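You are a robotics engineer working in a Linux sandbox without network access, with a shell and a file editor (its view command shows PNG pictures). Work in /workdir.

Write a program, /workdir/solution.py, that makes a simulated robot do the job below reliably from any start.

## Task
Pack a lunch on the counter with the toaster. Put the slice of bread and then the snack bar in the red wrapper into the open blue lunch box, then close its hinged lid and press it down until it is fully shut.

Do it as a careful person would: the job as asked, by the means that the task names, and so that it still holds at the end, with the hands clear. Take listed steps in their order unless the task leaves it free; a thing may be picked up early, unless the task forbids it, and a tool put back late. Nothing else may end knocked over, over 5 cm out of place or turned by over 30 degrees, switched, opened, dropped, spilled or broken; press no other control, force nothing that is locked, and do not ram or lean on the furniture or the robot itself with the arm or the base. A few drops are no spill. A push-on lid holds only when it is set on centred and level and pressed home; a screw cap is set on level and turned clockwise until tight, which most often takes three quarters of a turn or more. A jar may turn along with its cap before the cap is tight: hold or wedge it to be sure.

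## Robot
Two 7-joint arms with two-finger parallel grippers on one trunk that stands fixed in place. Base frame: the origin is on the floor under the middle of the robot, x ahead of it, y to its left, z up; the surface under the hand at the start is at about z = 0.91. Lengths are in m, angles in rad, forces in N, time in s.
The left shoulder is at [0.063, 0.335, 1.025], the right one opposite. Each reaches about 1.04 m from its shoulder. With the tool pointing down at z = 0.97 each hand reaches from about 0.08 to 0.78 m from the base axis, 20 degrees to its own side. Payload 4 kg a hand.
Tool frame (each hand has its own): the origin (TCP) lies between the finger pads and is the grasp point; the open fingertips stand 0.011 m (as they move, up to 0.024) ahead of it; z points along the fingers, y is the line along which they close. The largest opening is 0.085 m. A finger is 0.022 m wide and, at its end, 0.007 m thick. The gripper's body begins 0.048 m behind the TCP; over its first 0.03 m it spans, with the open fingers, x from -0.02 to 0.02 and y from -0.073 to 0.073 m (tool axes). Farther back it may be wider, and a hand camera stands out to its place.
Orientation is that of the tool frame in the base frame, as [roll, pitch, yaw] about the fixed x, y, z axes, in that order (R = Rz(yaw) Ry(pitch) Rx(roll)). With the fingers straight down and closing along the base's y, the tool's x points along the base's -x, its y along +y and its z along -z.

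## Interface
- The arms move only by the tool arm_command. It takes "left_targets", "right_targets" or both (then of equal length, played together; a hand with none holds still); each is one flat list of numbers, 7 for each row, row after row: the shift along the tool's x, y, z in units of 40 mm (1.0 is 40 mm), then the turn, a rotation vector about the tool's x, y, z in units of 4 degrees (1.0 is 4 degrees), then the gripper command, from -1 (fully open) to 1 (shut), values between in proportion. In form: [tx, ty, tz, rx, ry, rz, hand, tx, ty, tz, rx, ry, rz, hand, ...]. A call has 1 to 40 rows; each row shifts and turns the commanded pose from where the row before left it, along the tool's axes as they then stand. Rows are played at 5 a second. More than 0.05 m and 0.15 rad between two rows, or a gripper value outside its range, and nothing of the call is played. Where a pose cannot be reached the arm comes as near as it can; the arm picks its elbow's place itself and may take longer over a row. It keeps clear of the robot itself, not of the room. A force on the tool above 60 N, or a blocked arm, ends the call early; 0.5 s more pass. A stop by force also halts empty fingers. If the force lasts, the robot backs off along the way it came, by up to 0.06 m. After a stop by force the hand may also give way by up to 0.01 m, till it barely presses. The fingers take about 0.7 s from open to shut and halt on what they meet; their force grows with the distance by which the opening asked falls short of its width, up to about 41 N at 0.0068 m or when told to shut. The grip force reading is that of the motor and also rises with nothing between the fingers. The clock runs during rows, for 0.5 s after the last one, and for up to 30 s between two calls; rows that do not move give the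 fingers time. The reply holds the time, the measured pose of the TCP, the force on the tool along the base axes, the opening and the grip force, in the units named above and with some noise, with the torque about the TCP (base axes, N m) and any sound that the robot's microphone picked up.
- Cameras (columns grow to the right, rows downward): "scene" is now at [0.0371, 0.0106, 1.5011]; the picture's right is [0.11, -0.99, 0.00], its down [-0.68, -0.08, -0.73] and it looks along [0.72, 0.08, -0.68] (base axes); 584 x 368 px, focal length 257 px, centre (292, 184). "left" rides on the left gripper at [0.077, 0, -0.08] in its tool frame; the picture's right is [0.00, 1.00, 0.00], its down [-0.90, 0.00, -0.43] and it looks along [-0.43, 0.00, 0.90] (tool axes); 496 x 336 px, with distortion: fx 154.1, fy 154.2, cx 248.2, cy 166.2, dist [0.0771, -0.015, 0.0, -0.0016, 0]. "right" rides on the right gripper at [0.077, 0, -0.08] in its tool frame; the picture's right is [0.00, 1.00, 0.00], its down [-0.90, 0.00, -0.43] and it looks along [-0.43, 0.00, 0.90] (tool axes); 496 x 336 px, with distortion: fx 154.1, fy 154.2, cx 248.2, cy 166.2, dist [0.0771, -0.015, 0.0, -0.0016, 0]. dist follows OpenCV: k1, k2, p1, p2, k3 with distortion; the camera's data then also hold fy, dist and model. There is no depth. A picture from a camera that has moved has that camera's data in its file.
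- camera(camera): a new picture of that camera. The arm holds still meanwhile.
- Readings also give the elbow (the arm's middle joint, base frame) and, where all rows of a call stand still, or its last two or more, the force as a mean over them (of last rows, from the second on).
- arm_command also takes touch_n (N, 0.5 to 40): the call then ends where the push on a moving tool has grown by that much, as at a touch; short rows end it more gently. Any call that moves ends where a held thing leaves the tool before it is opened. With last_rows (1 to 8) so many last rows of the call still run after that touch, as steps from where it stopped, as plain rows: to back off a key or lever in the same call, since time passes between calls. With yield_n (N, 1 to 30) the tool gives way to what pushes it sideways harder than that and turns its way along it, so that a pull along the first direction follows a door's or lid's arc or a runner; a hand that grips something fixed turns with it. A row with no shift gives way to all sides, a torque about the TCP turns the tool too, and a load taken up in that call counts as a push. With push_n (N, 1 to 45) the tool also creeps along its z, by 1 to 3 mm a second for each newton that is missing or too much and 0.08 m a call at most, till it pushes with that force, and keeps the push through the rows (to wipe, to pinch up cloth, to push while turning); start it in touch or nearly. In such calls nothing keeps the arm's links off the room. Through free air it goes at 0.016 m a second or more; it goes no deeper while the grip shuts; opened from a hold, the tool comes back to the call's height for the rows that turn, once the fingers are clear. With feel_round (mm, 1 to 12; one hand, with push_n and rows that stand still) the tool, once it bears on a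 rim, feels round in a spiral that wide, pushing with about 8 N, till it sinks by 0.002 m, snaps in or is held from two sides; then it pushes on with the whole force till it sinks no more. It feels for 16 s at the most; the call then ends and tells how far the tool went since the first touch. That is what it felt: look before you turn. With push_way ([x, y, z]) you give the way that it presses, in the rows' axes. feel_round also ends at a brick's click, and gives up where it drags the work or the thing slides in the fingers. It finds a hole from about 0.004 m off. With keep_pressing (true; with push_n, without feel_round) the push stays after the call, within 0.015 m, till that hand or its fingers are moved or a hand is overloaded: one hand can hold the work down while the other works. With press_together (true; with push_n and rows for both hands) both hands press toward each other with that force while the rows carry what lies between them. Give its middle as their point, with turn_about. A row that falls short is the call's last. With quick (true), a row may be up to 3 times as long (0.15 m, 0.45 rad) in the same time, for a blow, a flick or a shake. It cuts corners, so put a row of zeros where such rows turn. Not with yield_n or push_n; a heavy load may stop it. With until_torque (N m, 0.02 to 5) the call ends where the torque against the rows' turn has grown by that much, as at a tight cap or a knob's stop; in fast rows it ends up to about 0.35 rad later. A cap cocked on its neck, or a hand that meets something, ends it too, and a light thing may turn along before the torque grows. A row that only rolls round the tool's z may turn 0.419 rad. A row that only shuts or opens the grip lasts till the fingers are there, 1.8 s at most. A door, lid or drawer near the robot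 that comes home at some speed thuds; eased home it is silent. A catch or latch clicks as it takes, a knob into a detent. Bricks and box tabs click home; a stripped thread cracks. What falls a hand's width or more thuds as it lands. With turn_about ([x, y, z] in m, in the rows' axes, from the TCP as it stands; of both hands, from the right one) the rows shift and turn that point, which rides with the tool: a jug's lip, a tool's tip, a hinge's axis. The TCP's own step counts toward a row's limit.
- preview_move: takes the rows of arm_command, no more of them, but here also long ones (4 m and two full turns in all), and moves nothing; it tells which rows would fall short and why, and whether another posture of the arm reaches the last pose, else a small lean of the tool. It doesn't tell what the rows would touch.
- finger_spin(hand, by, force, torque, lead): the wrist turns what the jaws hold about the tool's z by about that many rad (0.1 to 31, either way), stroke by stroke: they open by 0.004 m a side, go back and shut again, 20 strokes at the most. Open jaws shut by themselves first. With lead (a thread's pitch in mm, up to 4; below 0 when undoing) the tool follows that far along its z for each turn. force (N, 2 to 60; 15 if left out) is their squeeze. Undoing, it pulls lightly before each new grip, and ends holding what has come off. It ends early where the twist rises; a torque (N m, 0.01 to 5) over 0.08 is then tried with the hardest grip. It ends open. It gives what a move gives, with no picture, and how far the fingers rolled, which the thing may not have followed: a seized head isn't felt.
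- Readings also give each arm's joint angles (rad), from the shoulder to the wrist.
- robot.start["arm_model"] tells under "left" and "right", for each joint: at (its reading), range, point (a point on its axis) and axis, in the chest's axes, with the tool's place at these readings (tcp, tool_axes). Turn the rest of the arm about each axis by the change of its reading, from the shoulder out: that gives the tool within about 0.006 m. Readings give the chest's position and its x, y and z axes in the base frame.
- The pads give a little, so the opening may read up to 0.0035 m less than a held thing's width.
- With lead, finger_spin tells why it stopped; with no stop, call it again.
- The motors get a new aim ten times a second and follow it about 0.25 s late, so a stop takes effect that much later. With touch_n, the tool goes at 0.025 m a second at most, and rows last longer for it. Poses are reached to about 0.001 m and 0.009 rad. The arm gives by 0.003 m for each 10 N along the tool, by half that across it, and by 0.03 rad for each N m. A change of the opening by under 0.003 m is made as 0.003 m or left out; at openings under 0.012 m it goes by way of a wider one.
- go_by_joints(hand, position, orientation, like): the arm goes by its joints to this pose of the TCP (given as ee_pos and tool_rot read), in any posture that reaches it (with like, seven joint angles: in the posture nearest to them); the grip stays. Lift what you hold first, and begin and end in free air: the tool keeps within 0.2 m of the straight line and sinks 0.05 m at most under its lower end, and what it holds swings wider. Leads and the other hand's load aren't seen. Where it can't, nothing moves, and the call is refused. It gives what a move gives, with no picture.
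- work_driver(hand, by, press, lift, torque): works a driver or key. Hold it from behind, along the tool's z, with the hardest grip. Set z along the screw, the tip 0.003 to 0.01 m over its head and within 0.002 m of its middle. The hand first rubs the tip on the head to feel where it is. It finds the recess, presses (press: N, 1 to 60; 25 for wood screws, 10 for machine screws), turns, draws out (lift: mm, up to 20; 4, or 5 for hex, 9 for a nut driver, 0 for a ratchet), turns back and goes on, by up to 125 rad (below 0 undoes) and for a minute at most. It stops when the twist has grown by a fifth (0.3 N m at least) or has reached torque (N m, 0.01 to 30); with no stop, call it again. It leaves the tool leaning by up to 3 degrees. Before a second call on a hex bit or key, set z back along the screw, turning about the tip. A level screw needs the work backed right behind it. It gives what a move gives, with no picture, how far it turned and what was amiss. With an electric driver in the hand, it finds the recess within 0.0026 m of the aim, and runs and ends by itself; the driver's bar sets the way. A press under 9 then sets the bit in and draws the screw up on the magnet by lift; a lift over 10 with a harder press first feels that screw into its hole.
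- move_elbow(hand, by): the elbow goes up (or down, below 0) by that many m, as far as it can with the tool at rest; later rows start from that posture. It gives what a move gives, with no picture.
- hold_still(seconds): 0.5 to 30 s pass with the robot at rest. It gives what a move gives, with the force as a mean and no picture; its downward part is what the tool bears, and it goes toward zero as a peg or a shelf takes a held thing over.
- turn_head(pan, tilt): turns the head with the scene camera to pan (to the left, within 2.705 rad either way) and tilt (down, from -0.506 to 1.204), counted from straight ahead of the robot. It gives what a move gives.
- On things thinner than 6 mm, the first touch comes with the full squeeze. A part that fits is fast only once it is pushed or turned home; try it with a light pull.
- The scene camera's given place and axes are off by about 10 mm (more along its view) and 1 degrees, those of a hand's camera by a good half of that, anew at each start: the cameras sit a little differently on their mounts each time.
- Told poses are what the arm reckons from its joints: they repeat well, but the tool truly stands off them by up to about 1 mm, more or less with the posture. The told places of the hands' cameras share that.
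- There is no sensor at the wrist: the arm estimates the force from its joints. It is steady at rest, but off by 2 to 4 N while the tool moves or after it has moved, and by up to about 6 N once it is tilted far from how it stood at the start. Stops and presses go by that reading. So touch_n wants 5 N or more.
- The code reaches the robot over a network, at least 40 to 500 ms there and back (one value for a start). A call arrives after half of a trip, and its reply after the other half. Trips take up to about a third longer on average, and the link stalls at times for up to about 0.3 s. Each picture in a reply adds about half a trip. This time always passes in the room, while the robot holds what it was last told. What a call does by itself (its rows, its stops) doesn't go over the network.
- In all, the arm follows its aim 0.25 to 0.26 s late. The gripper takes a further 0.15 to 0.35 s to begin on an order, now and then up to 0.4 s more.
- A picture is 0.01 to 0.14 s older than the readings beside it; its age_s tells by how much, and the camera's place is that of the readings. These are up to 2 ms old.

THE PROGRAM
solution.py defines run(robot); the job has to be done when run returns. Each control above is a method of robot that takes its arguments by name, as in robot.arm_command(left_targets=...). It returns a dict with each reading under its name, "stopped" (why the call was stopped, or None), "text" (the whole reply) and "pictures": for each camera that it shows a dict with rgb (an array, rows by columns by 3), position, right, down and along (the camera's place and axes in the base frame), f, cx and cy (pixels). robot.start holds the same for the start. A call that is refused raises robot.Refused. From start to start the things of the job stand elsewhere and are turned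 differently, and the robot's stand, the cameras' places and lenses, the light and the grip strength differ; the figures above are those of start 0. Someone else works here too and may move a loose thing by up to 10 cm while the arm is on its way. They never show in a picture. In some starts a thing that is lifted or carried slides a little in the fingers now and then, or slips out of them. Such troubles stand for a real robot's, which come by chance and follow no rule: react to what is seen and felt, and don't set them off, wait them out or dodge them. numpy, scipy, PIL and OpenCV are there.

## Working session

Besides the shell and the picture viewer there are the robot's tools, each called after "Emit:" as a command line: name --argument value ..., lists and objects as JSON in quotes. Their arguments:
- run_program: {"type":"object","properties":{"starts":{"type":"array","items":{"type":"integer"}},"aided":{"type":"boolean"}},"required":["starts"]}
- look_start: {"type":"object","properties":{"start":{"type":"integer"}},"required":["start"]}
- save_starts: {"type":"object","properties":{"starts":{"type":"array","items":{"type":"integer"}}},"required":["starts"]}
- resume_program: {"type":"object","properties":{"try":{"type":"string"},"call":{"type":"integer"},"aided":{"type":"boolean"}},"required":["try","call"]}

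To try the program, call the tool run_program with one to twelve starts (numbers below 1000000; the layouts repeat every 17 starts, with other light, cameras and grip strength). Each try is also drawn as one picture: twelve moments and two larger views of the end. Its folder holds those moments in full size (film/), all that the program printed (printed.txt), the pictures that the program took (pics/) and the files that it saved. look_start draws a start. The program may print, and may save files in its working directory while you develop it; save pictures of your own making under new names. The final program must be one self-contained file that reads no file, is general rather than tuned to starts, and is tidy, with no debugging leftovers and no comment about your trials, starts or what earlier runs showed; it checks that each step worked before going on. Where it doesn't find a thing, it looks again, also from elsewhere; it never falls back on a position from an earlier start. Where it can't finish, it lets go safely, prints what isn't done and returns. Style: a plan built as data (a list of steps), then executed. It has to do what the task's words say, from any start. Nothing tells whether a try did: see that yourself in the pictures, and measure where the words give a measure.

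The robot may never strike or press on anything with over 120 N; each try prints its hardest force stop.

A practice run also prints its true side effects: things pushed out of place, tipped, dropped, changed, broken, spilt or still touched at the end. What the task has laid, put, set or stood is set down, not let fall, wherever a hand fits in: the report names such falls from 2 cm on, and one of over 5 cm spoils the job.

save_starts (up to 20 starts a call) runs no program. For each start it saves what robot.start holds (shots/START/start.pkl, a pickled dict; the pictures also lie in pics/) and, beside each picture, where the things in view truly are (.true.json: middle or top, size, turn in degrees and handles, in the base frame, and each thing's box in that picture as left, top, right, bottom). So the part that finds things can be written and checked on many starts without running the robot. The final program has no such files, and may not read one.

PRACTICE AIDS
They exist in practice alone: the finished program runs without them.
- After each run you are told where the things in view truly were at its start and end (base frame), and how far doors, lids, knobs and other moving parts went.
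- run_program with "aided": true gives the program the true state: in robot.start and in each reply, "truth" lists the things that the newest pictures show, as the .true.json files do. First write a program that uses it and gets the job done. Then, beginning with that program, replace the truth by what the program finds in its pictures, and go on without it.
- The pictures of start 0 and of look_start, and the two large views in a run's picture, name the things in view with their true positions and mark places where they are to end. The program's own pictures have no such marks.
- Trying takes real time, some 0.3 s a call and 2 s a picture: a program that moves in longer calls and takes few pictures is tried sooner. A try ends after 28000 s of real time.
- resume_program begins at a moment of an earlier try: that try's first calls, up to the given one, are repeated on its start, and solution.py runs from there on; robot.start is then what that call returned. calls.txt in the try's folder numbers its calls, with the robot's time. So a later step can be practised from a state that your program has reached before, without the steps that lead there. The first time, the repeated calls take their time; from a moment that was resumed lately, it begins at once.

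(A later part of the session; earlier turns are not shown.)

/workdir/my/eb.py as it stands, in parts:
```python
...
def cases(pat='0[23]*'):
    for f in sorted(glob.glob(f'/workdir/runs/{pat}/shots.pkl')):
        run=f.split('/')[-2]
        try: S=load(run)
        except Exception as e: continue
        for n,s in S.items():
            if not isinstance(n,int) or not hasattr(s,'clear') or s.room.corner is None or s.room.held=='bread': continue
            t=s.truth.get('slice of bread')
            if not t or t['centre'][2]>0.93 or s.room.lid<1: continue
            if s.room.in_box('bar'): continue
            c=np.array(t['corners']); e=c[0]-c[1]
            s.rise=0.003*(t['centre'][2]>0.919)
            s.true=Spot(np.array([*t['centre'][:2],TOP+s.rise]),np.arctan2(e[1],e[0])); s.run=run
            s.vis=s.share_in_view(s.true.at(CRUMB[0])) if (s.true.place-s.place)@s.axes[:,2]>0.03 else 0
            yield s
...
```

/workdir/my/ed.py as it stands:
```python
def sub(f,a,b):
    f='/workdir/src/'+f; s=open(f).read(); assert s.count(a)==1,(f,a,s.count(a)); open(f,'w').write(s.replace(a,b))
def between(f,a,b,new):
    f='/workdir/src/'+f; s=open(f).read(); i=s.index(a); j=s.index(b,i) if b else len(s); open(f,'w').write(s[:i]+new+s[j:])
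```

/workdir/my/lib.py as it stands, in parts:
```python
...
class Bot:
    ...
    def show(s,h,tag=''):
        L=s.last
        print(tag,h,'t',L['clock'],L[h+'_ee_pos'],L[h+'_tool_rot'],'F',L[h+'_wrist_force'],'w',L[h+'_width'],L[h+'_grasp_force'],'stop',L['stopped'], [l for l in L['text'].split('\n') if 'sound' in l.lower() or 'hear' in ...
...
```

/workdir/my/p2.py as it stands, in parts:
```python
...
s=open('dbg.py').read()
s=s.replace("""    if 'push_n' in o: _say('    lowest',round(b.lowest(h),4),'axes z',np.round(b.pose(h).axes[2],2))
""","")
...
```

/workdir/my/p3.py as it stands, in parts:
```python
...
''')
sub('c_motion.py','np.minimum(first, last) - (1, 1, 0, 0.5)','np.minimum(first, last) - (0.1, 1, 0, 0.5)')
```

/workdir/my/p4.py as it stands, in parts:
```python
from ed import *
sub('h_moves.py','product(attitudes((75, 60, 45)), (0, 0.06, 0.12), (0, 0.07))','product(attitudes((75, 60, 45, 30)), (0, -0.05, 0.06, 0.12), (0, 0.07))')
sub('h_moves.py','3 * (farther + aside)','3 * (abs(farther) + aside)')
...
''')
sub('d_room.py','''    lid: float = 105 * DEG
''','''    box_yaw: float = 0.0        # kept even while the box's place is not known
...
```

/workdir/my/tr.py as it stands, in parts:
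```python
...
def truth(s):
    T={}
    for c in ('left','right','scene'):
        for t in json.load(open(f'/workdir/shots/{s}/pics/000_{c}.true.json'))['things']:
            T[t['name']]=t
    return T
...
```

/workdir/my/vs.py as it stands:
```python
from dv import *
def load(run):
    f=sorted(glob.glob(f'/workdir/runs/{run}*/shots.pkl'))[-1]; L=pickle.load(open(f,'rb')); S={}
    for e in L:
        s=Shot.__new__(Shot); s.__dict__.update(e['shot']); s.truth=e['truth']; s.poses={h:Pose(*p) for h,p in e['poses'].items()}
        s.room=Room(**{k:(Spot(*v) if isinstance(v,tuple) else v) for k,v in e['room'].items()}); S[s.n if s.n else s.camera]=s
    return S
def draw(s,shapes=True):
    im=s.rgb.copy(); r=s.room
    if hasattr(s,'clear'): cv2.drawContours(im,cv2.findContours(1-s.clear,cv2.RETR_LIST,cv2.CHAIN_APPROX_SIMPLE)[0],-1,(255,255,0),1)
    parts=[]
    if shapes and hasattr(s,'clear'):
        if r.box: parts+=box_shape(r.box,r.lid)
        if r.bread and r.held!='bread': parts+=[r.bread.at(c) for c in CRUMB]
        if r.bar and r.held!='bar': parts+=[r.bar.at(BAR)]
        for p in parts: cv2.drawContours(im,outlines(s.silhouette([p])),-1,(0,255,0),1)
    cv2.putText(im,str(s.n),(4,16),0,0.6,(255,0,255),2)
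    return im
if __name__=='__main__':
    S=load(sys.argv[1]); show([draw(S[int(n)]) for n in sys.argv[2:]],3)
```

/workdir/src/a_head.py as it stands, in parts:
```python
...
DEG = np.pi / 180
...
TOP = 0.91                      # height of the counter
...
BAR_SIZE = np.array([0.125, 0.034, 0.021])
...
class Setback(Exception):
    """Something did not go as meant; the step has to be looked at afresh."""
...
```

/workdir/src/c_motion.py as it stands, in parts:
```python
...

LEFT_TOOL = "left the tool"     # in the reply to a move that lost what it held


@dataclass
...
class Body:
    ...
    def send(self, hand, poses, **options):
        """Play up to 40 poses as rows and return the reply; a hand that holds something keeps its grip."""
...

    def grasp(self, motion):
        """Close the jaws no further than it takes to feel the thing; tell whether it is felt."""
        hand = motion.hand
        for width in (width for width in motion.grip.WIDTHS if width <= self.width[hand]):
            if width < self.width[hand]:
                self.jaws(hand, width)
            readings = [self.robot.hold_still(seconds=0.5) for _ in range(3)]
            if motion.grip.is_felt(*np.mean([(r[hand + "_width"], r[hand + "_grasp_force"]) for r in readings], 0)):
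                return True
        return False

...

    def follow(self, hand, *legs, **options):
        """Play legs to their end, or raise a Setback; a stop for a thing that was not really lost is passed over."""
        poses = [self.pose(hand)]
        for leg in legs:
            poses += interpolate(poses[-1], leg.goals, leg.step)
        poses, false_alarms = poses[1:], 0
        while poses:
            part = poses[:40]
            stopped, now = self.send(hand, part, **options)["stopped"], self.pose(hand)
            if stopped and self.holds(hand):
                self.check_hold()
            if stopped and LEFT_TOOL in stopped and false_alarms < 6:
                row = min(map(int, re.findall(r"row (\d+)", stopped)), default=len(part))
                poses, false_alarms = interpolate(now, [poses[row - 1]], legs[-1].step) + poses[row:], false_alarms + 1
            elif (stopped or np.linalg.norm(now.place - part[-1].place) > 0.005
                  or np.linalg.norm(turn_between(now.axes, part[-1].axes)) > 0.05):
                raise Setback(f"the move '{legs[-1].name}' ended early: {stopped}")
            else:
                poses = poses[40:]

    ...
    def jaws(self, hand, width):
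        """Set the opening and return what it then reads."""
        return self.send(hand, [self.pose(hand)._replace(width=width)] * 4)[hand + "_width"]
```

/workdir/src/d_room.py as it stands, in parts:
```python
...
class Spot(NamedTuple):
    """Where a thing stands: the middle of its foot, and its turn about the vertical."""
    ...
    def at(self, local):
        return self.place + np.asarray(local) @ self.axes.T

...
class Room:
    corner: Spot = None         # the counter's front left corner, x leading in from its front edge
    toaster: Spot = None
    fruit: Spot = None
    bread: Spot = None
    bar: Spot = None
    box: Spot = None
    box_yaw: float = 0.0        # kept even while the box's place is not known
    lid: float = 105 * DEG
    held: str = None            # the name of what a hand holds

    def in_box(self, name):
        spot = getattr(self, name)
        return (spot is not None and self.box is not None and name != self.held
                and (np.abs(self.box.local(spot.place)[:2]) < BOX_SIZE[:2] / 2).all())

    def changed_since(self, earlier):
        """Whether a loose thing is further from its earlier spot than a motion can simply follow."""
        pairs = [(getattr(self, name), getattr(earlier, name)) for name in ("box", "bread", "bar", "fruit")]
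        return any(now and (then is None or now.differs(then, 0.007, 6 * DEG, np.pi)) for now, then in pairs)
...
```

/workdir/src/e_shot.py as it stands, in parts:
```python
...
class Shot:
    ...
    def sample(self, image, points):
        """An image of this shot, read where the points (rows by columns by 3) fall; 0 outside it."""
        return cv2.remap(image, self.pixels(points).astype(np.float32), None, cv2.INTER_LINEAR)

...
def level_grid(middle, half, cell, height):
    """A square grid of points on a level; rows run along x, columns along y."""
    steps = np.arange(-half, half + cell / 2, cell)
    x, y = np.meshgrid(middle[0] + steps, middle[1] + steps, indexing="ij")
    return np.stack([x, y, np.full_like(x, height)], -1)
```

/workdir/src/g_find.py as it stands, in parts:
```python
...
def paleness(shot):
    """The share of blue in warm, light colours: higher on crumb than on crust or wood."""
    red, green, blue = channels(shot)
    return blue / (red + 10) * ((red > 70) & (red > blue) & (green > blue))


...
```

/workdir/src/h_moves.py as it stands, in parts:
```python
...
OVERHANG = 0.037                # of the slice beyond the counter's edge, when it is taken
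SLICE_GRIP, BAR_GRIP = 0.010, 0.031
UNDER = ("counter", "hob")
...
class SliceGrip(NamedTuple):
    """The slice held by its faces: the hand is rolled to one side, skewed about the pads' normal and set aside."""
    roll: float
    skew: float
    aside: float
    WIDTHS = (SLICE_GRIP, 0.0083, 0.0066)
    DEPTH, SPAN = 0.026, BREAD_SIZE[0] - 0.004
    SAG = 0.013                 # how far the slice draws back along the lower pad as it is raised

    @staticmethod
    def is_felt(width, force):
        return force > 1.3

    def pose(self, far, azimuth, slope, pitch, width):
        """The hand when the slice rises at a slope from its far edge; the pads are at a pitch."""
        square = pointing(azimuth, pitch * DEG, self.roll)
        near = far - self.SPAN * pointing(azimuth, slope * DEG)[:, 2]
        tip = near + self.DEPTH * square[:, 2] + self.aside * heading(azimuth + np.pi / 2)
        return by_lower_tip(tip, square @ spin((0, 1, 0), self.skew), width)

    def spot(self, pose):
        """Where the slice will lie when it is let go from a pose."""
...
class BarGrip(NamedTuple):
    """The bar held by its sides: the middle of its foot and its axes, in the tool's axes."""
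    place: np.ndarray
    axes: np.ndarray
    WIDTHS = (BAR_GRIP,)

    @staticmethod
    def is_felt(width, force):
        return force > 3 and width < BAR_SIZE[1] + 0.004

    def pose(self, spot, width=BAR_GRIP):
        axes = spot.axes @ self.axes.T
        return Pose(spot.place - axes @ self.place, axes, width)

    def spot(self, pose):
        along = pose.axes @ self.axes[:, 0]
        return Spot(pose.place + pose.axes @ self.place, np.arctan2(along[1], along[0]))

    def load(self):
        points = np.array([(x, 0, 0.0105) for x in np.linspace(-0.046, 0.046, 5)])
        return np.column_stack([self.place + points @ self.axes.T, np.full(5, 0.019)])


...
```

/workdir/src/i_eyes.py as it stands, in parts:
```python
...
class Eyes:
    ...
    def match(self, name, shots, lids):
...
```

```bash
cd /workdir/runs && for r in 019_* 020_* 02[2-9]_* 03*; do [ -f $r/trace.txt ] || continue; echo "== $r"; python3 - $r/trace.txt <<'P'
import sys,re
on=False
for l in open(sys.argv[1]):
    if l.startswith('#'): on='take the bread' in l or 'lay the bread' in l
    if on and (re.match(r'\s+(close|clear|carry|lower) #',l) or 'stop=' in l):
        l=re.sub(r'slice (\[[^\]]*\] ?)+','',l.strip()); l=re.sub(r'#\d+ ','',l).replace('0.00','').replace('0.0','').replace('arm_command stop=stopped in ','').replace('the held thing ','')
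        print('  ',l[:170],end=';')
print()
P
done
```

```text
== 019_start0

== 020_start1

== 020_start2

== 020_start3
   t191 row 29 (left hand): left the tool; the commanded pose is now the measured one [];
== 020_start4

== 020_start5

== 020_start6

== 022_start3
   t159 row 12 (right hand): left the tool; the commanded pose is now the measured one [];   close w 12;   t183 go_by_joints stop=None ['heard: thud, thud'];
== 027_start10

== 027_start11
   close w 67 3.5;   clear w 64 2.8;   carry w 64 2.3;   lower w 64 2.9;
== 027_start3
   close w 68 2.7;   clear w 65 3.0;   carry w 65 2.4;   lower w 65 2.8;
== 027_start7
   close w 29 12.2;   clear w 25 12.6;   carry w 21 12.4;   lower w 21 12.3;
== 027_start8
   close w 31 10.6;   clear w 24 10.5;   carry w 24 10.6;   lower w 24 10.6;
== 027_start9
   close w 45 7.2;   clear w 35 6.0;   carry w 32 5.9;   lower w 32 5.3;
== 028_start8

== 029_start8

== 030_start10
   close w 96 1.3 g96/1.8 g96/1.8 g96/1.6;   clear w 96 1.3 g96/1.0 g96/1.1 g96/1.1 g79/1.6 g79/1.9 g79/1.4;   carry w 79 1.7;   lower w 79 1.3;
== 030_start12
   close w 104 1.6 g104/1.4 g104/1.1 g104/0.9 g52/3.5 g52/3.6 g48/3.2;   clear w 48 2.9 g48/3.3 g48/3.3 g48/3.3;   carry w 48 3.7;   carry w 48 2.9;   lower w 48 2.9;
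== 030_start13
   close w 95 1.7 g95/1.4 g95/1.8 g95/1.8;   clear w 95 1.2 g95/1.5 g95/1.5 g95/1.5;   carry w 95 1.4;   lower w 95 1.0;
== 030_start14
   close w 71 3.6 g69/2.8 g69/3.2 g69/2.5;   clear w 69 2.3 g69/2.6 g69/2.3 g69/2.2;   carry w 69 2.4;   carry w 69 2.5;   lower w 69 2.1;
== 030_start15
   close w 104 0.9 g104/1.1 g104/0.7 g104/0.8 g52/4.1 g52/3.2 g52/3.4;   clear w 49 3.1 g49/3.0 g49/2.7 g49/3.1;   carry w 49 3.5;   lower w 49 3.2;
== 030_start16
   close w 1 1.9 g100/1.4 g95/1.4 g95/1.4;   clear w 95 1.5 g95/1.4 g95/1.6 g95/1.0;   carry w 95 1.0;   lower w 95 0.9;
== 031_start119
   close w 1 1.3 g100/0.9 g100/1.4 g100/1.0 g48/4.2 g48/3.9 g44/4.0;   clear w 44 3.8 g44/4.4 g44/4.6 g44/3.8;   carry w 44 3.7;   lower w 44 3.9;
== 031_start120
   close w 8 3.2 g76/2.4 g76/2.5 g76/2.5;   clear w 76 2.6 g76/2.1 g76/1.9 g76/1.8;   carry w 76 2.0;   lower w 76 1.8;
== 031_start121
   close w 104 1.4 g104/1.4 g104/0.6 g104/0.7 g55/2.9 g55/2.8 g51/2.6;   clear w 51 2.6 g51/2.9 g51/2.4 g51/3.1;   carry w 51 2.7;   lower w 51 3.3;
== 031_start123
   close w 99 1.7 g99/0.8 g99/1.2 g99/1.5 g44/4.4 g39/4.5 g39/4.5;   clear w 39 3.7 g39/4.2 g39/3.9 g39/4.2;   carry w 39 4.1;   lower w 39 4.6;
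== 031_start124
   close w 103 1.5 g103/1.5 g103/1.1 g103/1.1 g53/3.8 g49/3.3 g49/2.8;   clear w 49 3.2 g46/3.6 g46/3.2 g46/3.5;   carry w 46 3.5;   lower w 46 3.3;
== 031_start125
   close w 99 1.0 g99/1.6 g99/0.7 g99/1.1 g43/4.8 g40/3.9 g40/4.7;   clear w 4 4.6 g40/4.2 g40/4.5 g40/4.2;   carry w 4 4.2;   lower w 4 3.8;
== 032_start136
   close w 101 1.6 g101/1.3 g101/1.0 g101/1.2 g39/6.1 g39/6.2 g35/5.4;   clear w 35 5.4 g35/5.3 g35/5.8 g35/5.9;   carry w 35 5.7;   lower w 35 4.4;
== 032_start139
   close w 1 1.5 g100/1.2 g96/0.9 g96/2.0;   clear w 96 0.7 g96/1.2 g96/1.4 g96/1.2 g89/1.5 g89/1.0 g89/1.5;   carry w 85 1.7;   lower w 89 2.0;
== 032_start141
   t186 row 7 (left hand): the force on the tool passed its limit at 68 N (the readings are from after the stop); the commanded pose is now the measured one [];   t317 row 6 (left hand): the force on the tool passed its limit at 61 N (the readings are from after the stop); the commanded pose is now the measured one [];
== 032_start143
   close w 68 2.7 g65/2.6 g65/2.5 g65/2.2;   clear w 65 2.6 g65/2.2 g65/2.1 g65/2.7;   carry w 65 2.4;   lower w 65 1.9;
== 032_start145
   close w 77 3.2 g73/2.0 g73/2.2 g73/2.1;   clear w 73 2.0 g73/2.5 g73/1.8 g73/1.9;   carry w 73 2.0;   lower w 73 2.0;
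== 032_start147
   close w 104 1.7 g104/1.3 g100/1.3 g100/1.6;   clear w 1 1.3 g100/0.8 g100/0.6 g100/0.8 g75/2.4 g75/1.1 g75/1.5;   carry w 75 1.6;   carry w 75 2.3;   lower w 75 2.4;
== 032_start149
   close w 77 3.0 g72/2.7 g72/2.4 g72/2.5;   clear w 72 2.0 g72/1.5 g72/2.2 g72/1.7;   carry w 72 2.5;   lower w 72 2.2;
== 032_start150
   close w 105 1.1 g105/1.3 g105/1.4 g105/0.9 g51/4.1 g47/3.6 g47/3.4;   clear w 47 3.1 g47/3.4 g47/3.3 g47/3.4;   carry w 47 2.8;   lower w 47 3.4;
== 033_start0
   close w 1 1.7 g100/1.8 g100/1.9 g100/1.1;   clear w 1 1.1 g100/0.9 g100/1.3 g100/0.8 g80/1.7 g80/1.4 g80/1.5;   carry w 8 1.2;   lower w 8 1.3;   close w 1 0.9 g100/1.0 g100/0.6 g100/0.7;   t276 row 4 (right hand): left the tool; the commanded pose is now the measured one [] g92/0.3 g92/0.4 g92/ g73/0.1 g73/0.1 g73/0.3;   close w 587 0.3;   close w 95 0.5 g95/ g95/ g95/0.3 g95/0.1 g95/0.2 g95/0.4 g65/1.2 g65/0.8 g65/0.7;   close w 587 0.3;   close w 95 0.3 g95/0.5 g95/0.2 g95/ g95/0.4 g95/ g95/0.4 g60/0.9 g60/0.3 g60/1.1;   close w 587 0.6;
== 033_start141
   close w 104 1.8 g101/1.8 g101/1.4 g101/1.4;   clear w 101 1.1 g101/0.9 g101/1.0 g101/1.1;   t252 row 4 (left hand): left the tool; the commanded pose is now the measured one [] g91/0.2 g91/0.1 g91/0.2 g29/8.3 g29/8.0 g29/8.0;   t263 row 7 (left hand): left the tool; the commanded pose is now the measured one [] g61/ g61/0.1 g61/0.1;   carry w 5 0.1;   close w 97 0.4 g97/0.5 g97/0.2 g97/0.2 g36/6.1 g36/5.8 g36/5.6;   clear w 36 4.6 g36/4.9 g36/5.4 g36/5.2;   carry w 36 4.7;   lower w 36 5.2;
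```

```bash
cd /workdir/my && cat > z16.py <<'E'
from vs import *
S=load('033_start141'); T=load('033_start0')
print(S[161].truth['slice of bread'])
def crop(s):
    c=np.array(s.truth['slice of bread']['centre']); g=level_grid(c,0.09,0.0005,TOP+0.013); im=np.ascontiguousarray(s.sample(s.rgb,g)[::-1,::-1]); cv2.putText(im,str(s.n),(4,16),0,0.6,(255,0,255),2); return im
print([k for k in T])
show([crop(S[n]) for n in (81,118,161,166,190,226,287,307)]+[crop(T[n]) for n in [k for k in T if isinstance(k,int) and T[k].camera!='scene' and k>40][::4][:4]],4)
E
python3 z16.py; grep touch_n ../runs/033_start*/trace.txt | cut -c1-150
```

```text
{'name': 'slice of bread', 'centre': [0.393, 0.055, 0.916], 'corners': [[0.44, 0.104, 0.92], [0.352, 0.11, 0.918], [0.338, 0.014, 0.913], [0.441, 0.007, 0.913]], 'top_z': 0.923}
['scene', 'right', 'left', 6, 10, 17, 23, 28, 32, 36, 37, 39, 43, 44, 57, 58, 81, 82, 84, 85, 87, 91, 92, 97, 98, 119, 120, 124, 125, 127, 128, 130, 134, 135, 140, 141, 162, 163, 168, 169, 171, 175, 176, 181, 182]
../runs/033_start0/trace.txt:  #40 {'touch_n': 8} [0.4246 0.0452 0.9424] [0.6 0.1 3.6]
../runs/033_start0/trace.txt:  #59 {'touch_n': 12} [0.3189 0.0607 0.9118] [ 0.1  2.1 -0.1]
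../runs/033_start0/trace.txt:  #88 {'touch_n': 8} [0.452  0.0806 0.943 ] [-0.2 -0.1  1.1]
../runs/033_start0/trace.txt:  #99 {'touch_n': 12} [0.3217 0.026  0.9129] [-0.5  2.2 -0.3]
../runs/033_start0/trace.txt:  #131 {'touch_n': 8} [0.3623 0.0259 0.9418] [-0.7 -0.6  1.5]
../runs/033_start0/trace.txt:  #142 {'touch_n': 12} [0.319  0.0256 0.9116] [-0.5  0.6 -0.4]
../runs/033_start0/trace.txt:  #172 {'touch_n': 8} [0.3608 0.0246 0.9422] [0.5 0.6 2. ]
../runs/033_start0/trace.txt:  #183 {'touch_n': 12} [0.3203 0.0234 0.912 ] [-0.5  2.2  0.4]
../runs/033_start141/trace.txt:  #52 {'touch_n': 8} [0.52   0.1127 0.9425] [-1.2 -1.9  3.4]
../runs/033_start141/trace.txt:  #63 {'touch_n': 8} [ 0.3947 -0.0974  0.9427] [-0.3 -0.7  1.2]
../runs/033_start141/trace.txt:  #83 {'touch_n': 12} [0.3701 0.0334 0.9121] [-3.8 -0.9 -0.2]
../runs/033_start141/trace.txt:  #151 {'touch_n': 8} [0.5436 0.0945 0.9426] [-1.9 -1.3  3.2]
../runs/033_start141/trace.txt:  #240 {'touch_n': 8} [0.3989 0.0634 0.9425] [-3.1 -1.1  2. ]
../runs/033_start141/trace.txt:  #257 {'touch_n': 8} [0.4085 0.0699 0.9427] [-1.1 -1.9  1.5]
../runs/033_start141/trace.txt:  #280 {'touch_n': 8} [0.4002 0.0028 0.9425] [-1.6 -1.   3.7]
../runs/033_start141/trace.txt:  #309 {'touch_n': 12} [ 0.3696 -0.0194  0.9128] [-3.9 -1.5 -2.7]
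../runs/033_start141/trace.txt:  #354 {'touch_n': 10} [ 0.5426 -0.0175  0.9387] [-3.2 -1.7  0. ]
../runs/033_start141/trace.txt:  #393 {'touch_n': 10} [0.5201 0.0162 0.9389] [-5.1 -0.8 -3. ]
../runs/033_start141/trace.txt:  #410 {'touch_n': 6} [0.7696 0.0302 0.9566] [-4.3 -0.9 -0.7]
```

View /workdir/my/z.png

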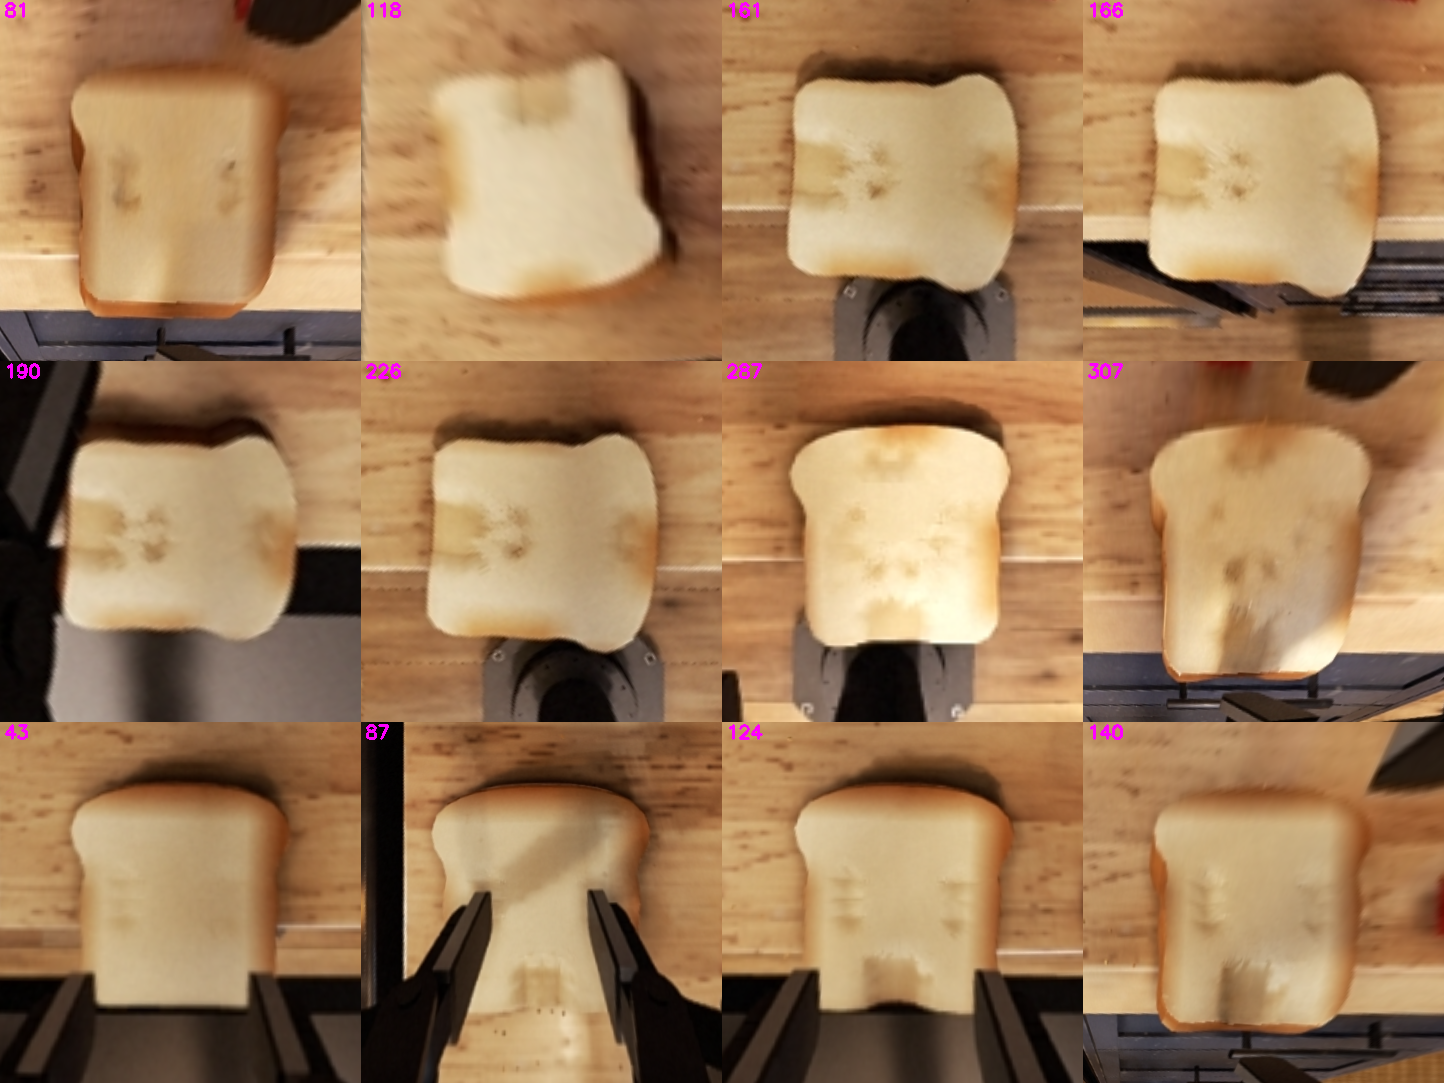

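```bash
cd /workdir/runs && grep -H "left the tool" 0[23]*/trace.txt | sed 's/; the commanded pose is now the measured one//' | cut -c1-200; cd ../my; cat > z17.py <<'E'
from vs import *
S=load('033_start141')
ims=[]
for n in (161,166,190,226,287,118):
    s=S[n]; c=np.array(s.truth['slice of bread']['centre']); g=level_grid(c,0.09,0.0005,TOP+0.013)
    p=paleness(s); im=np.uint8(np.clip(s.sample(p,g)*300,0,255))[::-1,::-1]; im=cv2.cvtColor(np.ascontiguousarray(im),cv2.COLOR_GRAY2RGB)
    for k in range(0,361,20): im[k,::4]=(255,0,0); im[::4,k]=(255,0,0)
    ims.append(im)
show(ims,3,1.3)
E
python3 z17.py; cat eb.py
```

```text
020_start1/trace.txt:  #140 t343 arm_command stop=stopped in row 5 (left hand): the held thing left the tool []
020_start2/trace.txt:  #165 t397 arm_command stop=stopped in row 5 (left hand): the held thing left the tool []
020_start3/trace.txt:  #71 t191 arm_command stop=stopped in row 29 (left hand): the held thing left the tool []
020_start3/trace.txt:  SETBACK the move 'close' ended early: stopped in row 29 (left hand): the held thing left the tool
020_start4/trace.txt:  #112 t276 arm_command stop=stopped in row 5 (left hand): the held thing left the tool []
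020_start6/trace.txt:  #201 t385 arm_command stop=stopped in row 5 (left hand): the held thing left the tool []
022_start3/trace.txt:  #67 t159 arm_command stop=stopped in row 12 (right hand): the held thing left the tool []
022_start3/trace.txt:  SETBACK the move 'close' ended early: stopped in row 12 (right hand): the held thing left the tool
027_start11/trace.txt:  #94 t205 arm_command stop=stopped in row 4 (right hand): the held thing left the tool []
027_start11/trace.txt:  #162 t323 arm_command stop=stopped in row 4 (right hand): the held thing left the tool []
027_start3/trace.txt:  #172 t398 arm_command stop=stopped in row 3 (left hand): the held thing left the tool []
027_start8/trace.txt:  #178 t381 arm_command stop=stopped in row 4 (left hand): the held thing left the tool []
027_start9/trace.txt:  #141 t266 arm_command stop=stopped in row 5 (right hand): the held thing left the tool []
030_start10/trace.txt:  #174 t360 arm_command stop=stopped in row 5 (left hand): the held thing left the tool []
030_start12/trace.txt:  #173 t329 arm_command stop=stopped in row 4 (right hand): the held thing left the tool []
030_start13/trace.txt:  #161 t314 arm_command stop=stopped in row 5 (left hand): the held thing left the tool []
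030_start14/trace.txt:  #164 t393 arm_command stop=stopped in row 5 (left hand): the held thing left the tool []
030_start15/trace.txt:  #177 t341 arm_command stop=stopped in row 5 (left hand): the held thing left the tool []
030_start16/trace.txt:  #156 t322 arm_command stop=stopped in row 4 (left hand): the held thing left the tool []
031_start119/trace.txt:  #161 t300 arm_command stop=stopped in row 1 (left hand): the held thing left the tool []
031_start119/trace.txt:  #170 t319 arm_command stop=stopped in row 1 (left hand): the held thing left the tool []
031_start119/trace.txt:  #179 t338 arm_command stop=stopped in row 7 (left hand): the held thing left the tool []
031_start121/trace.txt:  #132 t309 arm_command stop=stopped in row 6 (right hand): the held thing left the tool [] g0.0308/0.1 g0.0308/0.1 g0.0308/0.0
031_start121/trace.txt:  #166 t392 arm_command stop=stopped in row 5 (right hand): the held thing left the tool [] g0.0308/0.1 g0.0308/0.0 g0.0308/0.1
031_start121/trace.txt:  #245 t547 arm_command stop=stopped in row 6 (right hand): the held thing left the tool []
031_start123/trace.txt:  #154 t292 arm_command stop=stopped in row 5 (left hand): the held thing left the tool []
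031_start124/trace.txt:  #168 t339 arm_command stop=stopped in row 6 (left hand): the held thing left the tool []
031_start125/trace.txt:  #156 t296 arm_command stop=stopped in row 4 (right hand): the held thing left the tool []
032_start136/trace.txt:  #150 t263 arm_command stop=stopped in row 4 (right hand): the held thing left the tool []
032_start143/trace.txt:  #139 t283 arm_command stop=stopped in row 6 (right hand): the held thing left the tool []
032_start145/trace.txt:  #143 t242 arm_command stop=stopped in row 4 (right hand): the held thing left the tool []
032_start147/trace.txt:  #153 t273 arm_command stop=stopped in row 6 (right hand): the held thing left the tool []
032_start149/trace.txt:  #164 t314 arm_command stop=stopped in row 6 (right hand): the held thing left the tool []
032_start150/trace.txt:  #145 t318 arm_command stop=stopped in row 4 (left hand): the held thing left the tool []
033_start0/trace.txt:  #105 t276 arm_command stop=stopped in row 4 (right hand): the held thing left the tool [] g0.0092/0.3 g0.0092/0.4 g0.0092/0.0 g0.0073/0.1 g0.0073/0.1 g0.0073/0.3
033_start141/trace.txt:  #93 t252 arm_command stop=stopped in row 4 (left hand): the held thing left the tool [] g0.0091/0.2 g0.0091/0.1 g0.0091/0.2 g0.0029/8.3 g0.0029/8.0 g0.0029/8.0
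033_start141/trace.txt:  #101 t263 arm_command stop=stopped in row 7 (left hand): the held thing left the tool [] g0.0061/0.0 g0.0061/0.1 g0.0061/0.1
033_start141/trace.txt:  #363 t906 arm_command stop=stopped in row 6 (left hand): the held thing left the tool [] g0.0312/0.1 g0.0312/0.1 g0.0312/0.1
from vs import *
def cases(pat='0[23]*'):
    for f in sorted(glob.glob(f'/workdir/runs/{pat}/shots.pkl')):
        run=f.split('/')[-2]
        try: S=load(run)
        except Exception as e: continue
        for n,s in S.items():
            if not isinstance(n,int) or not hasattr(s,'clear') or s.room.corner is None or s.room.held=='bread': continue
            t=s.truth.get('slice of bread')
            if not t or t['centre'][2]>0.93 or s.room.lid<1: continue
            if s.room.in_box('bar'): continue
            c=np.array(t['corners']); e=c[0]-c[1]
            s.rise=0.003*(t['centre'][2]>0.919)
            s.true=Spot(np.array([*t['centre'][:2],TOP+s.rise]),np.arctan2(e[1],e[0])); s.run=run
            s.vis=s.share_in_view(s.true.at(CRUMB[0])) if (s.true.place-s.place)@s.axes[:,2]>0.03 else 0
            yield s
if __name__=='__main__':
    C=Counter(); bad=[]
    for s in cases(*sys.argv[1:]):
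        m=find_bread(s,s.room.corner,s.rise)
        e=np.linalg.norm((m.spot.place-s.true.place)[:2]) if m.spot else 9
        ok=m.overlap>=0.72 and m.in_view>=0.45
        k=('scene' if s.camera=='scene' else 'hand','vis' if s.vis>=0.5 else 'hid','box' if s.rise else '', 'none' if not ok else 'good' if e<0.007 else 'off' if e<0.02 else 'FALSE'); C[k]+=1
        if k[-1] in('FALSE','off') or k==('hand','vis',k[2],'none'): print(s.run,s.n,k,f'o{m.overlap:.2f} v{m.in_view:.2f} e{e*1000:.0f}')
    for k in sorted(C): print(k,C[k])
```

View /workdir/my/z.png

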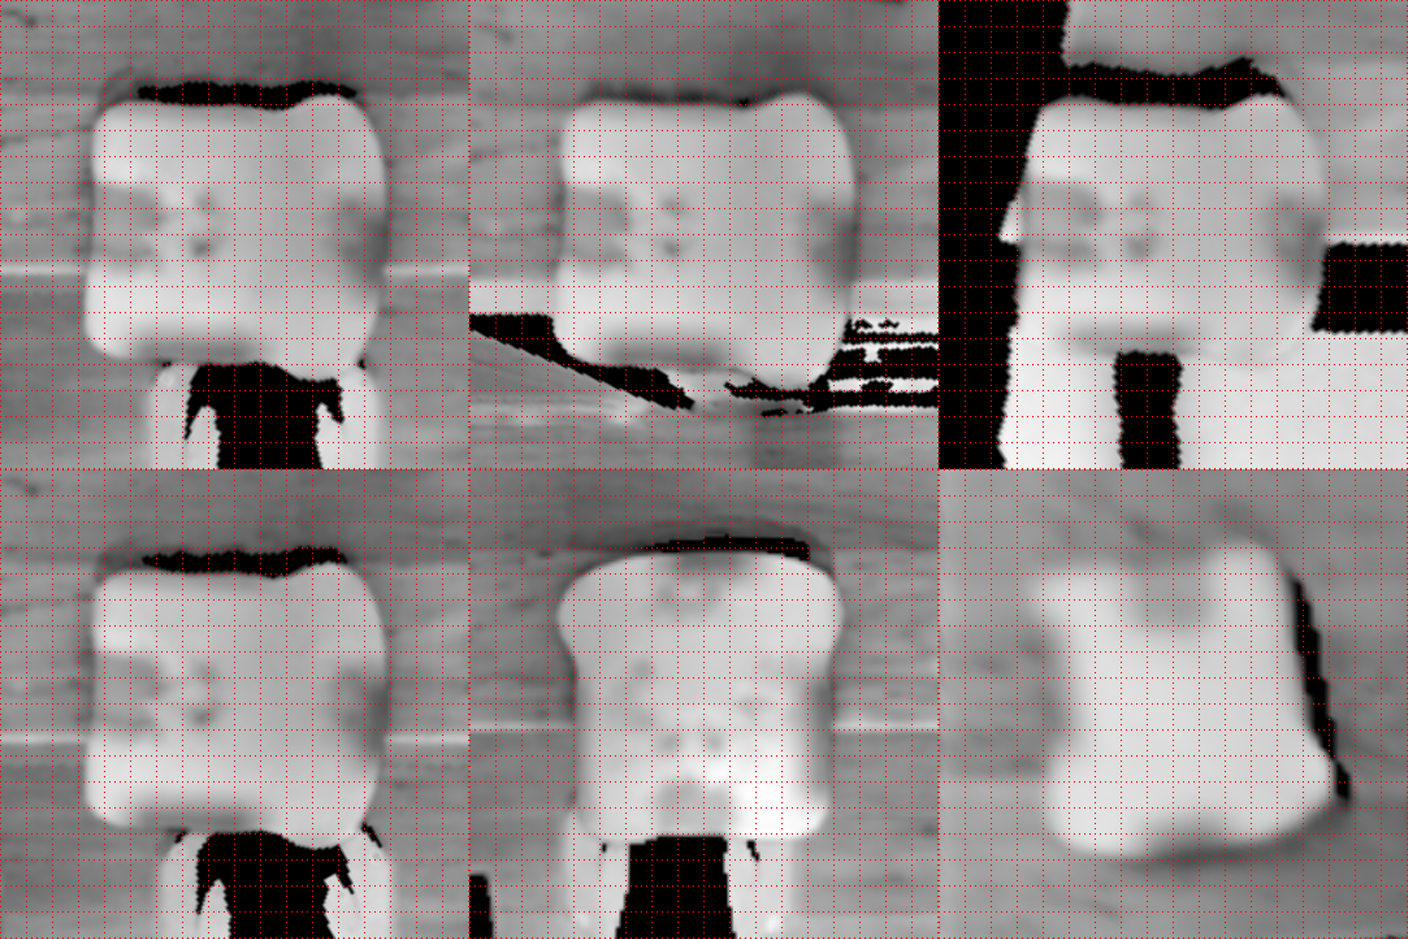

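```bash
cd /workdir/my && (OMP_NUM_THREADS=1 python3 eb.py '03[012]*' > eb_old.txt &) ; sleep 5; cat > e3.py <<'E'
from ed import *
between('c_motion.py','    def grasp(self','    def follow(','''    def grasp(self, motion, enough=0.8):
        """Close the jaws no further than it takes to press with enough force; tell whether the thing is felt."""
        hand, opening, force = motion.hand, 0, 0
        for width in motion.grip.WIDTHS:
            if width <= self.width[hand] and force <= enough:
                if width < self.width[hand]:
                    self.jaws(hand, width)
                readings = [self.robot.hold_still(seconds=0.5) for _ in range(4)]
                opening, force = np.mean([(r[hand + "_width"], r[hand + "_grasp_force"]) for r in readings], 0)
        return force > EMPTY_GRIP and opening < motion.grip.WIDEST

    def check_hold(self):
        """Raise a Setback, with the jaws open, if what was held is felt no more."""
        name, self.room.held = self.room.held, None
        if not self.grasp(self.carrying, EMPTY_GRIP):
            setattr(self.room, name, None)
            self.room.tumbled |= name == "bread"
            self.jaws(self.carrying.hand, 0.05)
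            raise Setback(f"the {name} slipped out of the fingers")
        self.room.held = name

''')
sub('c_motion.py','''lost what it held
''','''lost what it held
EMPTY_GRIP = 0.35               # N that the grip reads at most with nothing in it
''')
sub('c_motion.py','''        """Set the opening and return what it then reads."""
        return self.send(hand, [self.pose(hand)._replace(width=width)] * 4)[hand + "_width"]''','''        self.send(hand, [self.pose(hand)._replace(width=width)] * 4)''')
sub('d_room.py','''what a hand holds
''','''what a hand holds
    tumbled: bool = False       # the slice has fallen, and may lie upside down
''')
sub('h_moves.py','SLICE_GRIP, BAR_GRIP = 0.010, 0.031','SLICE_GRIP, BAR_GRIP = 0.0095, 0.031')
sub('h_moves.py','''    WIDTHS = (SLICE_GRIP, 0.0083, 0.0066)
''','''    WIDTHS, WIDEST = (SLICE_GRIP, 0.0063, 0.0031), 0.016     # in smaller steps the jaws would open first
''')
sub('h_moves.py','''    @staticmethod
    def is_felt(width, force):
        return force > 1.3

''','')
sub('h_moves.py','''    WIDTHS = (BAR_GRIP,)

    @staticmethod
    def is_felt(width, force):
        return force > 3 and width < BAR_SIZE[1] + 0.004
''','''    WIDTHS, WIDEST = (BAR_GRIP,), BAR_SIZE[1] + 0.004
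''')
E
python3 e3.py; grep -n "jaws(" ../src/*.py; cat > z18.py <<'E'
from eb import *
# crust contrast profile on the underside
for s in cases('033_start141'):
    if s.n<110 or s.camera=='scene' or s.vis<0.6: continue
    p=paleness(s); best=None
    c=np.array(s.truth['slice of bread']['corners']); 
    sp=s.true; e=(c[0]+c[3]-c[1]-c[2]); sp=Spot(sp.place,np.arctan2(e[1],e[0]))
    dome=np.array([(0.052,y,0.013) for y in np.arange(-0.02,0.021,0.01)]); side=np.array([(x,-0.046,0.013) for x in np.arange(-0.04,0.021,0.01)])
    r=lambda a,d: np.round(s.sample(p,sp.at(a)[None])[0]/(s.sample(p,sp.at(a+d)[None])[0]+1e-3),2)
    print(s.n,round(sp.yaw/DEG),r(dome,(-0.022,0,0)),r(side,(0,0.015,0)))
E
python3 z18.py
```

```text
../src/c_motion.py:308:                    self.jaws(hand, width)
../src/c_motion.py:319:            self.jaws(self.carrying.hand, 0.05)
../src/c_motion.py:368:    def jaws(self, hand, width):
../src/j_job.py:199:            body.jaws(hand, 0.054)
115 -81 [0.48 0.   0.35 0.39 0.07] [0.99 0.99 0.88 0.78 0.79 0.83 0.96]
118 -81 [0.37 0.24 0.07 0.19 0.04] [0.99 0.99 0.89 0.8  0.79 0.85 0.97]
120 -81 [0. 0. 0. 0. 0.] [1.02 0.99 0.88 0.8  0.8  0.87 0.99]
123 -81 [0.   0.18 0.23 0.51 0.  ] [1.   0.99 0.89 0.79 0.78 0.85 0.97]
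134 -81 [0.   0.02 0.18 0.46 0.21] [1.01 0.99 0.9  0.79 0.79 0.86 0.97]
147 -81 [0.43 0.51 0.54 0.46 0.53] [1.01 1.01 0.89 0.79 0.79 0.87 0.98]
150 -81 [  0.53   0.58   0.4    0.59 368.85] [1.02 1.02 0.9  0.79 0.87 0.89 0.85]
155 -4 [0.58 0.27 0.33 0.36 0.37] [1.01 1.01 0.93 0.8  0.74 0.78 0.98]
161 -4 [0.25 0.   0.   0.   0.  ] [1.01 1.02 0.92 0.78 0.75 0.77 0.98]
163 -4 [0.3  0.   0.23 0.   0.  ] [1.   1.   0.9  0.77 0.73 0.74 0.96]
166 -4 [0.64 0.15 0.31 0.22 0.3 ] [1.01 1.02 0.92 0.75 0.74 0.77 1.  ]
177 -4 [0.41 0.   0.04 0.05 0.  ] [1.01 0.97 0.91 0.8  0.78 0.77 0.97]
197 -4 [0.41 0.   0.13 0.11 0.  ] [1.02 1.02 0.95 0.81 0.75 0.79 0.98]
223 -4 [0.52 0.   0.02 0.   0.  ] [0.99 1.01 0.91 0.77 0.74 0.78 0.97]
226 -4 [0.47 0.   0.   0.   0.  ] [1.   1.   0.92 0.8  0.75 0.75 0.95]
244 -4 [0.77 0.59 0.62 0.73 0.95] [0.73 0.5  0.52 0.49 0.51 0.67 0.97]
263 -87 [0.74 0.88 0.64 0.62 0.66] [0.   1.02 1.01 0.86 0.79 0.96 0.98]
267 -87 [0.57 0.58 0.56 0.62 0.57] [1.02 1.01 0.93 0.95 0.86 0.9  1.  ]
270 -87 [0.74 0.86 0.63 0.63 0.66] [0.   1.03 0.96 0.97 0.83 1.   0.99]
283 -89 [0.69 0.68 0.75 0.7  0.63] [0.   0.99 0.12 0.   0.   0.66 0.91]
287 -89 [0.57 0.8  0.58 0.6  0.57] [0.99 1.01 0.96 1.02 0.88 0.92 0.99]
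294 -89 [0.94 0.97 0.93 0.78 0.82] [1.06 1.05 0.81 0.84 0.84 0.9  1.06]
301 -89 [0.57 0.88 0.6  0.65 0.59] [0.97 1.01 0.92 0.95 0.88 0.96 1.  ]
307 -89 [0.87 0.95 1.02 0.91 0.77] [1.08 1.09 0.72 0.85 0.85 1.06 1.06]
338 -87 [0.84 0.62 0.62 0.73 0.97] [0.82 0.52 0.46 0.55 0.55 0.78 1.04]
343 -87 [0.79 0.51 0.47 0.67 0.94] [0.77 0.44 0.36 0.49 0.5  0.82 1.08]
379 -87 [0. 0. 0. 0. 0.] [0. 0. 0. 0. 0. 0. 0.]
389 -87 [0. 0. 0. 0. 0.] [0. 0. 0. 0. 0. 0. 0.]
```

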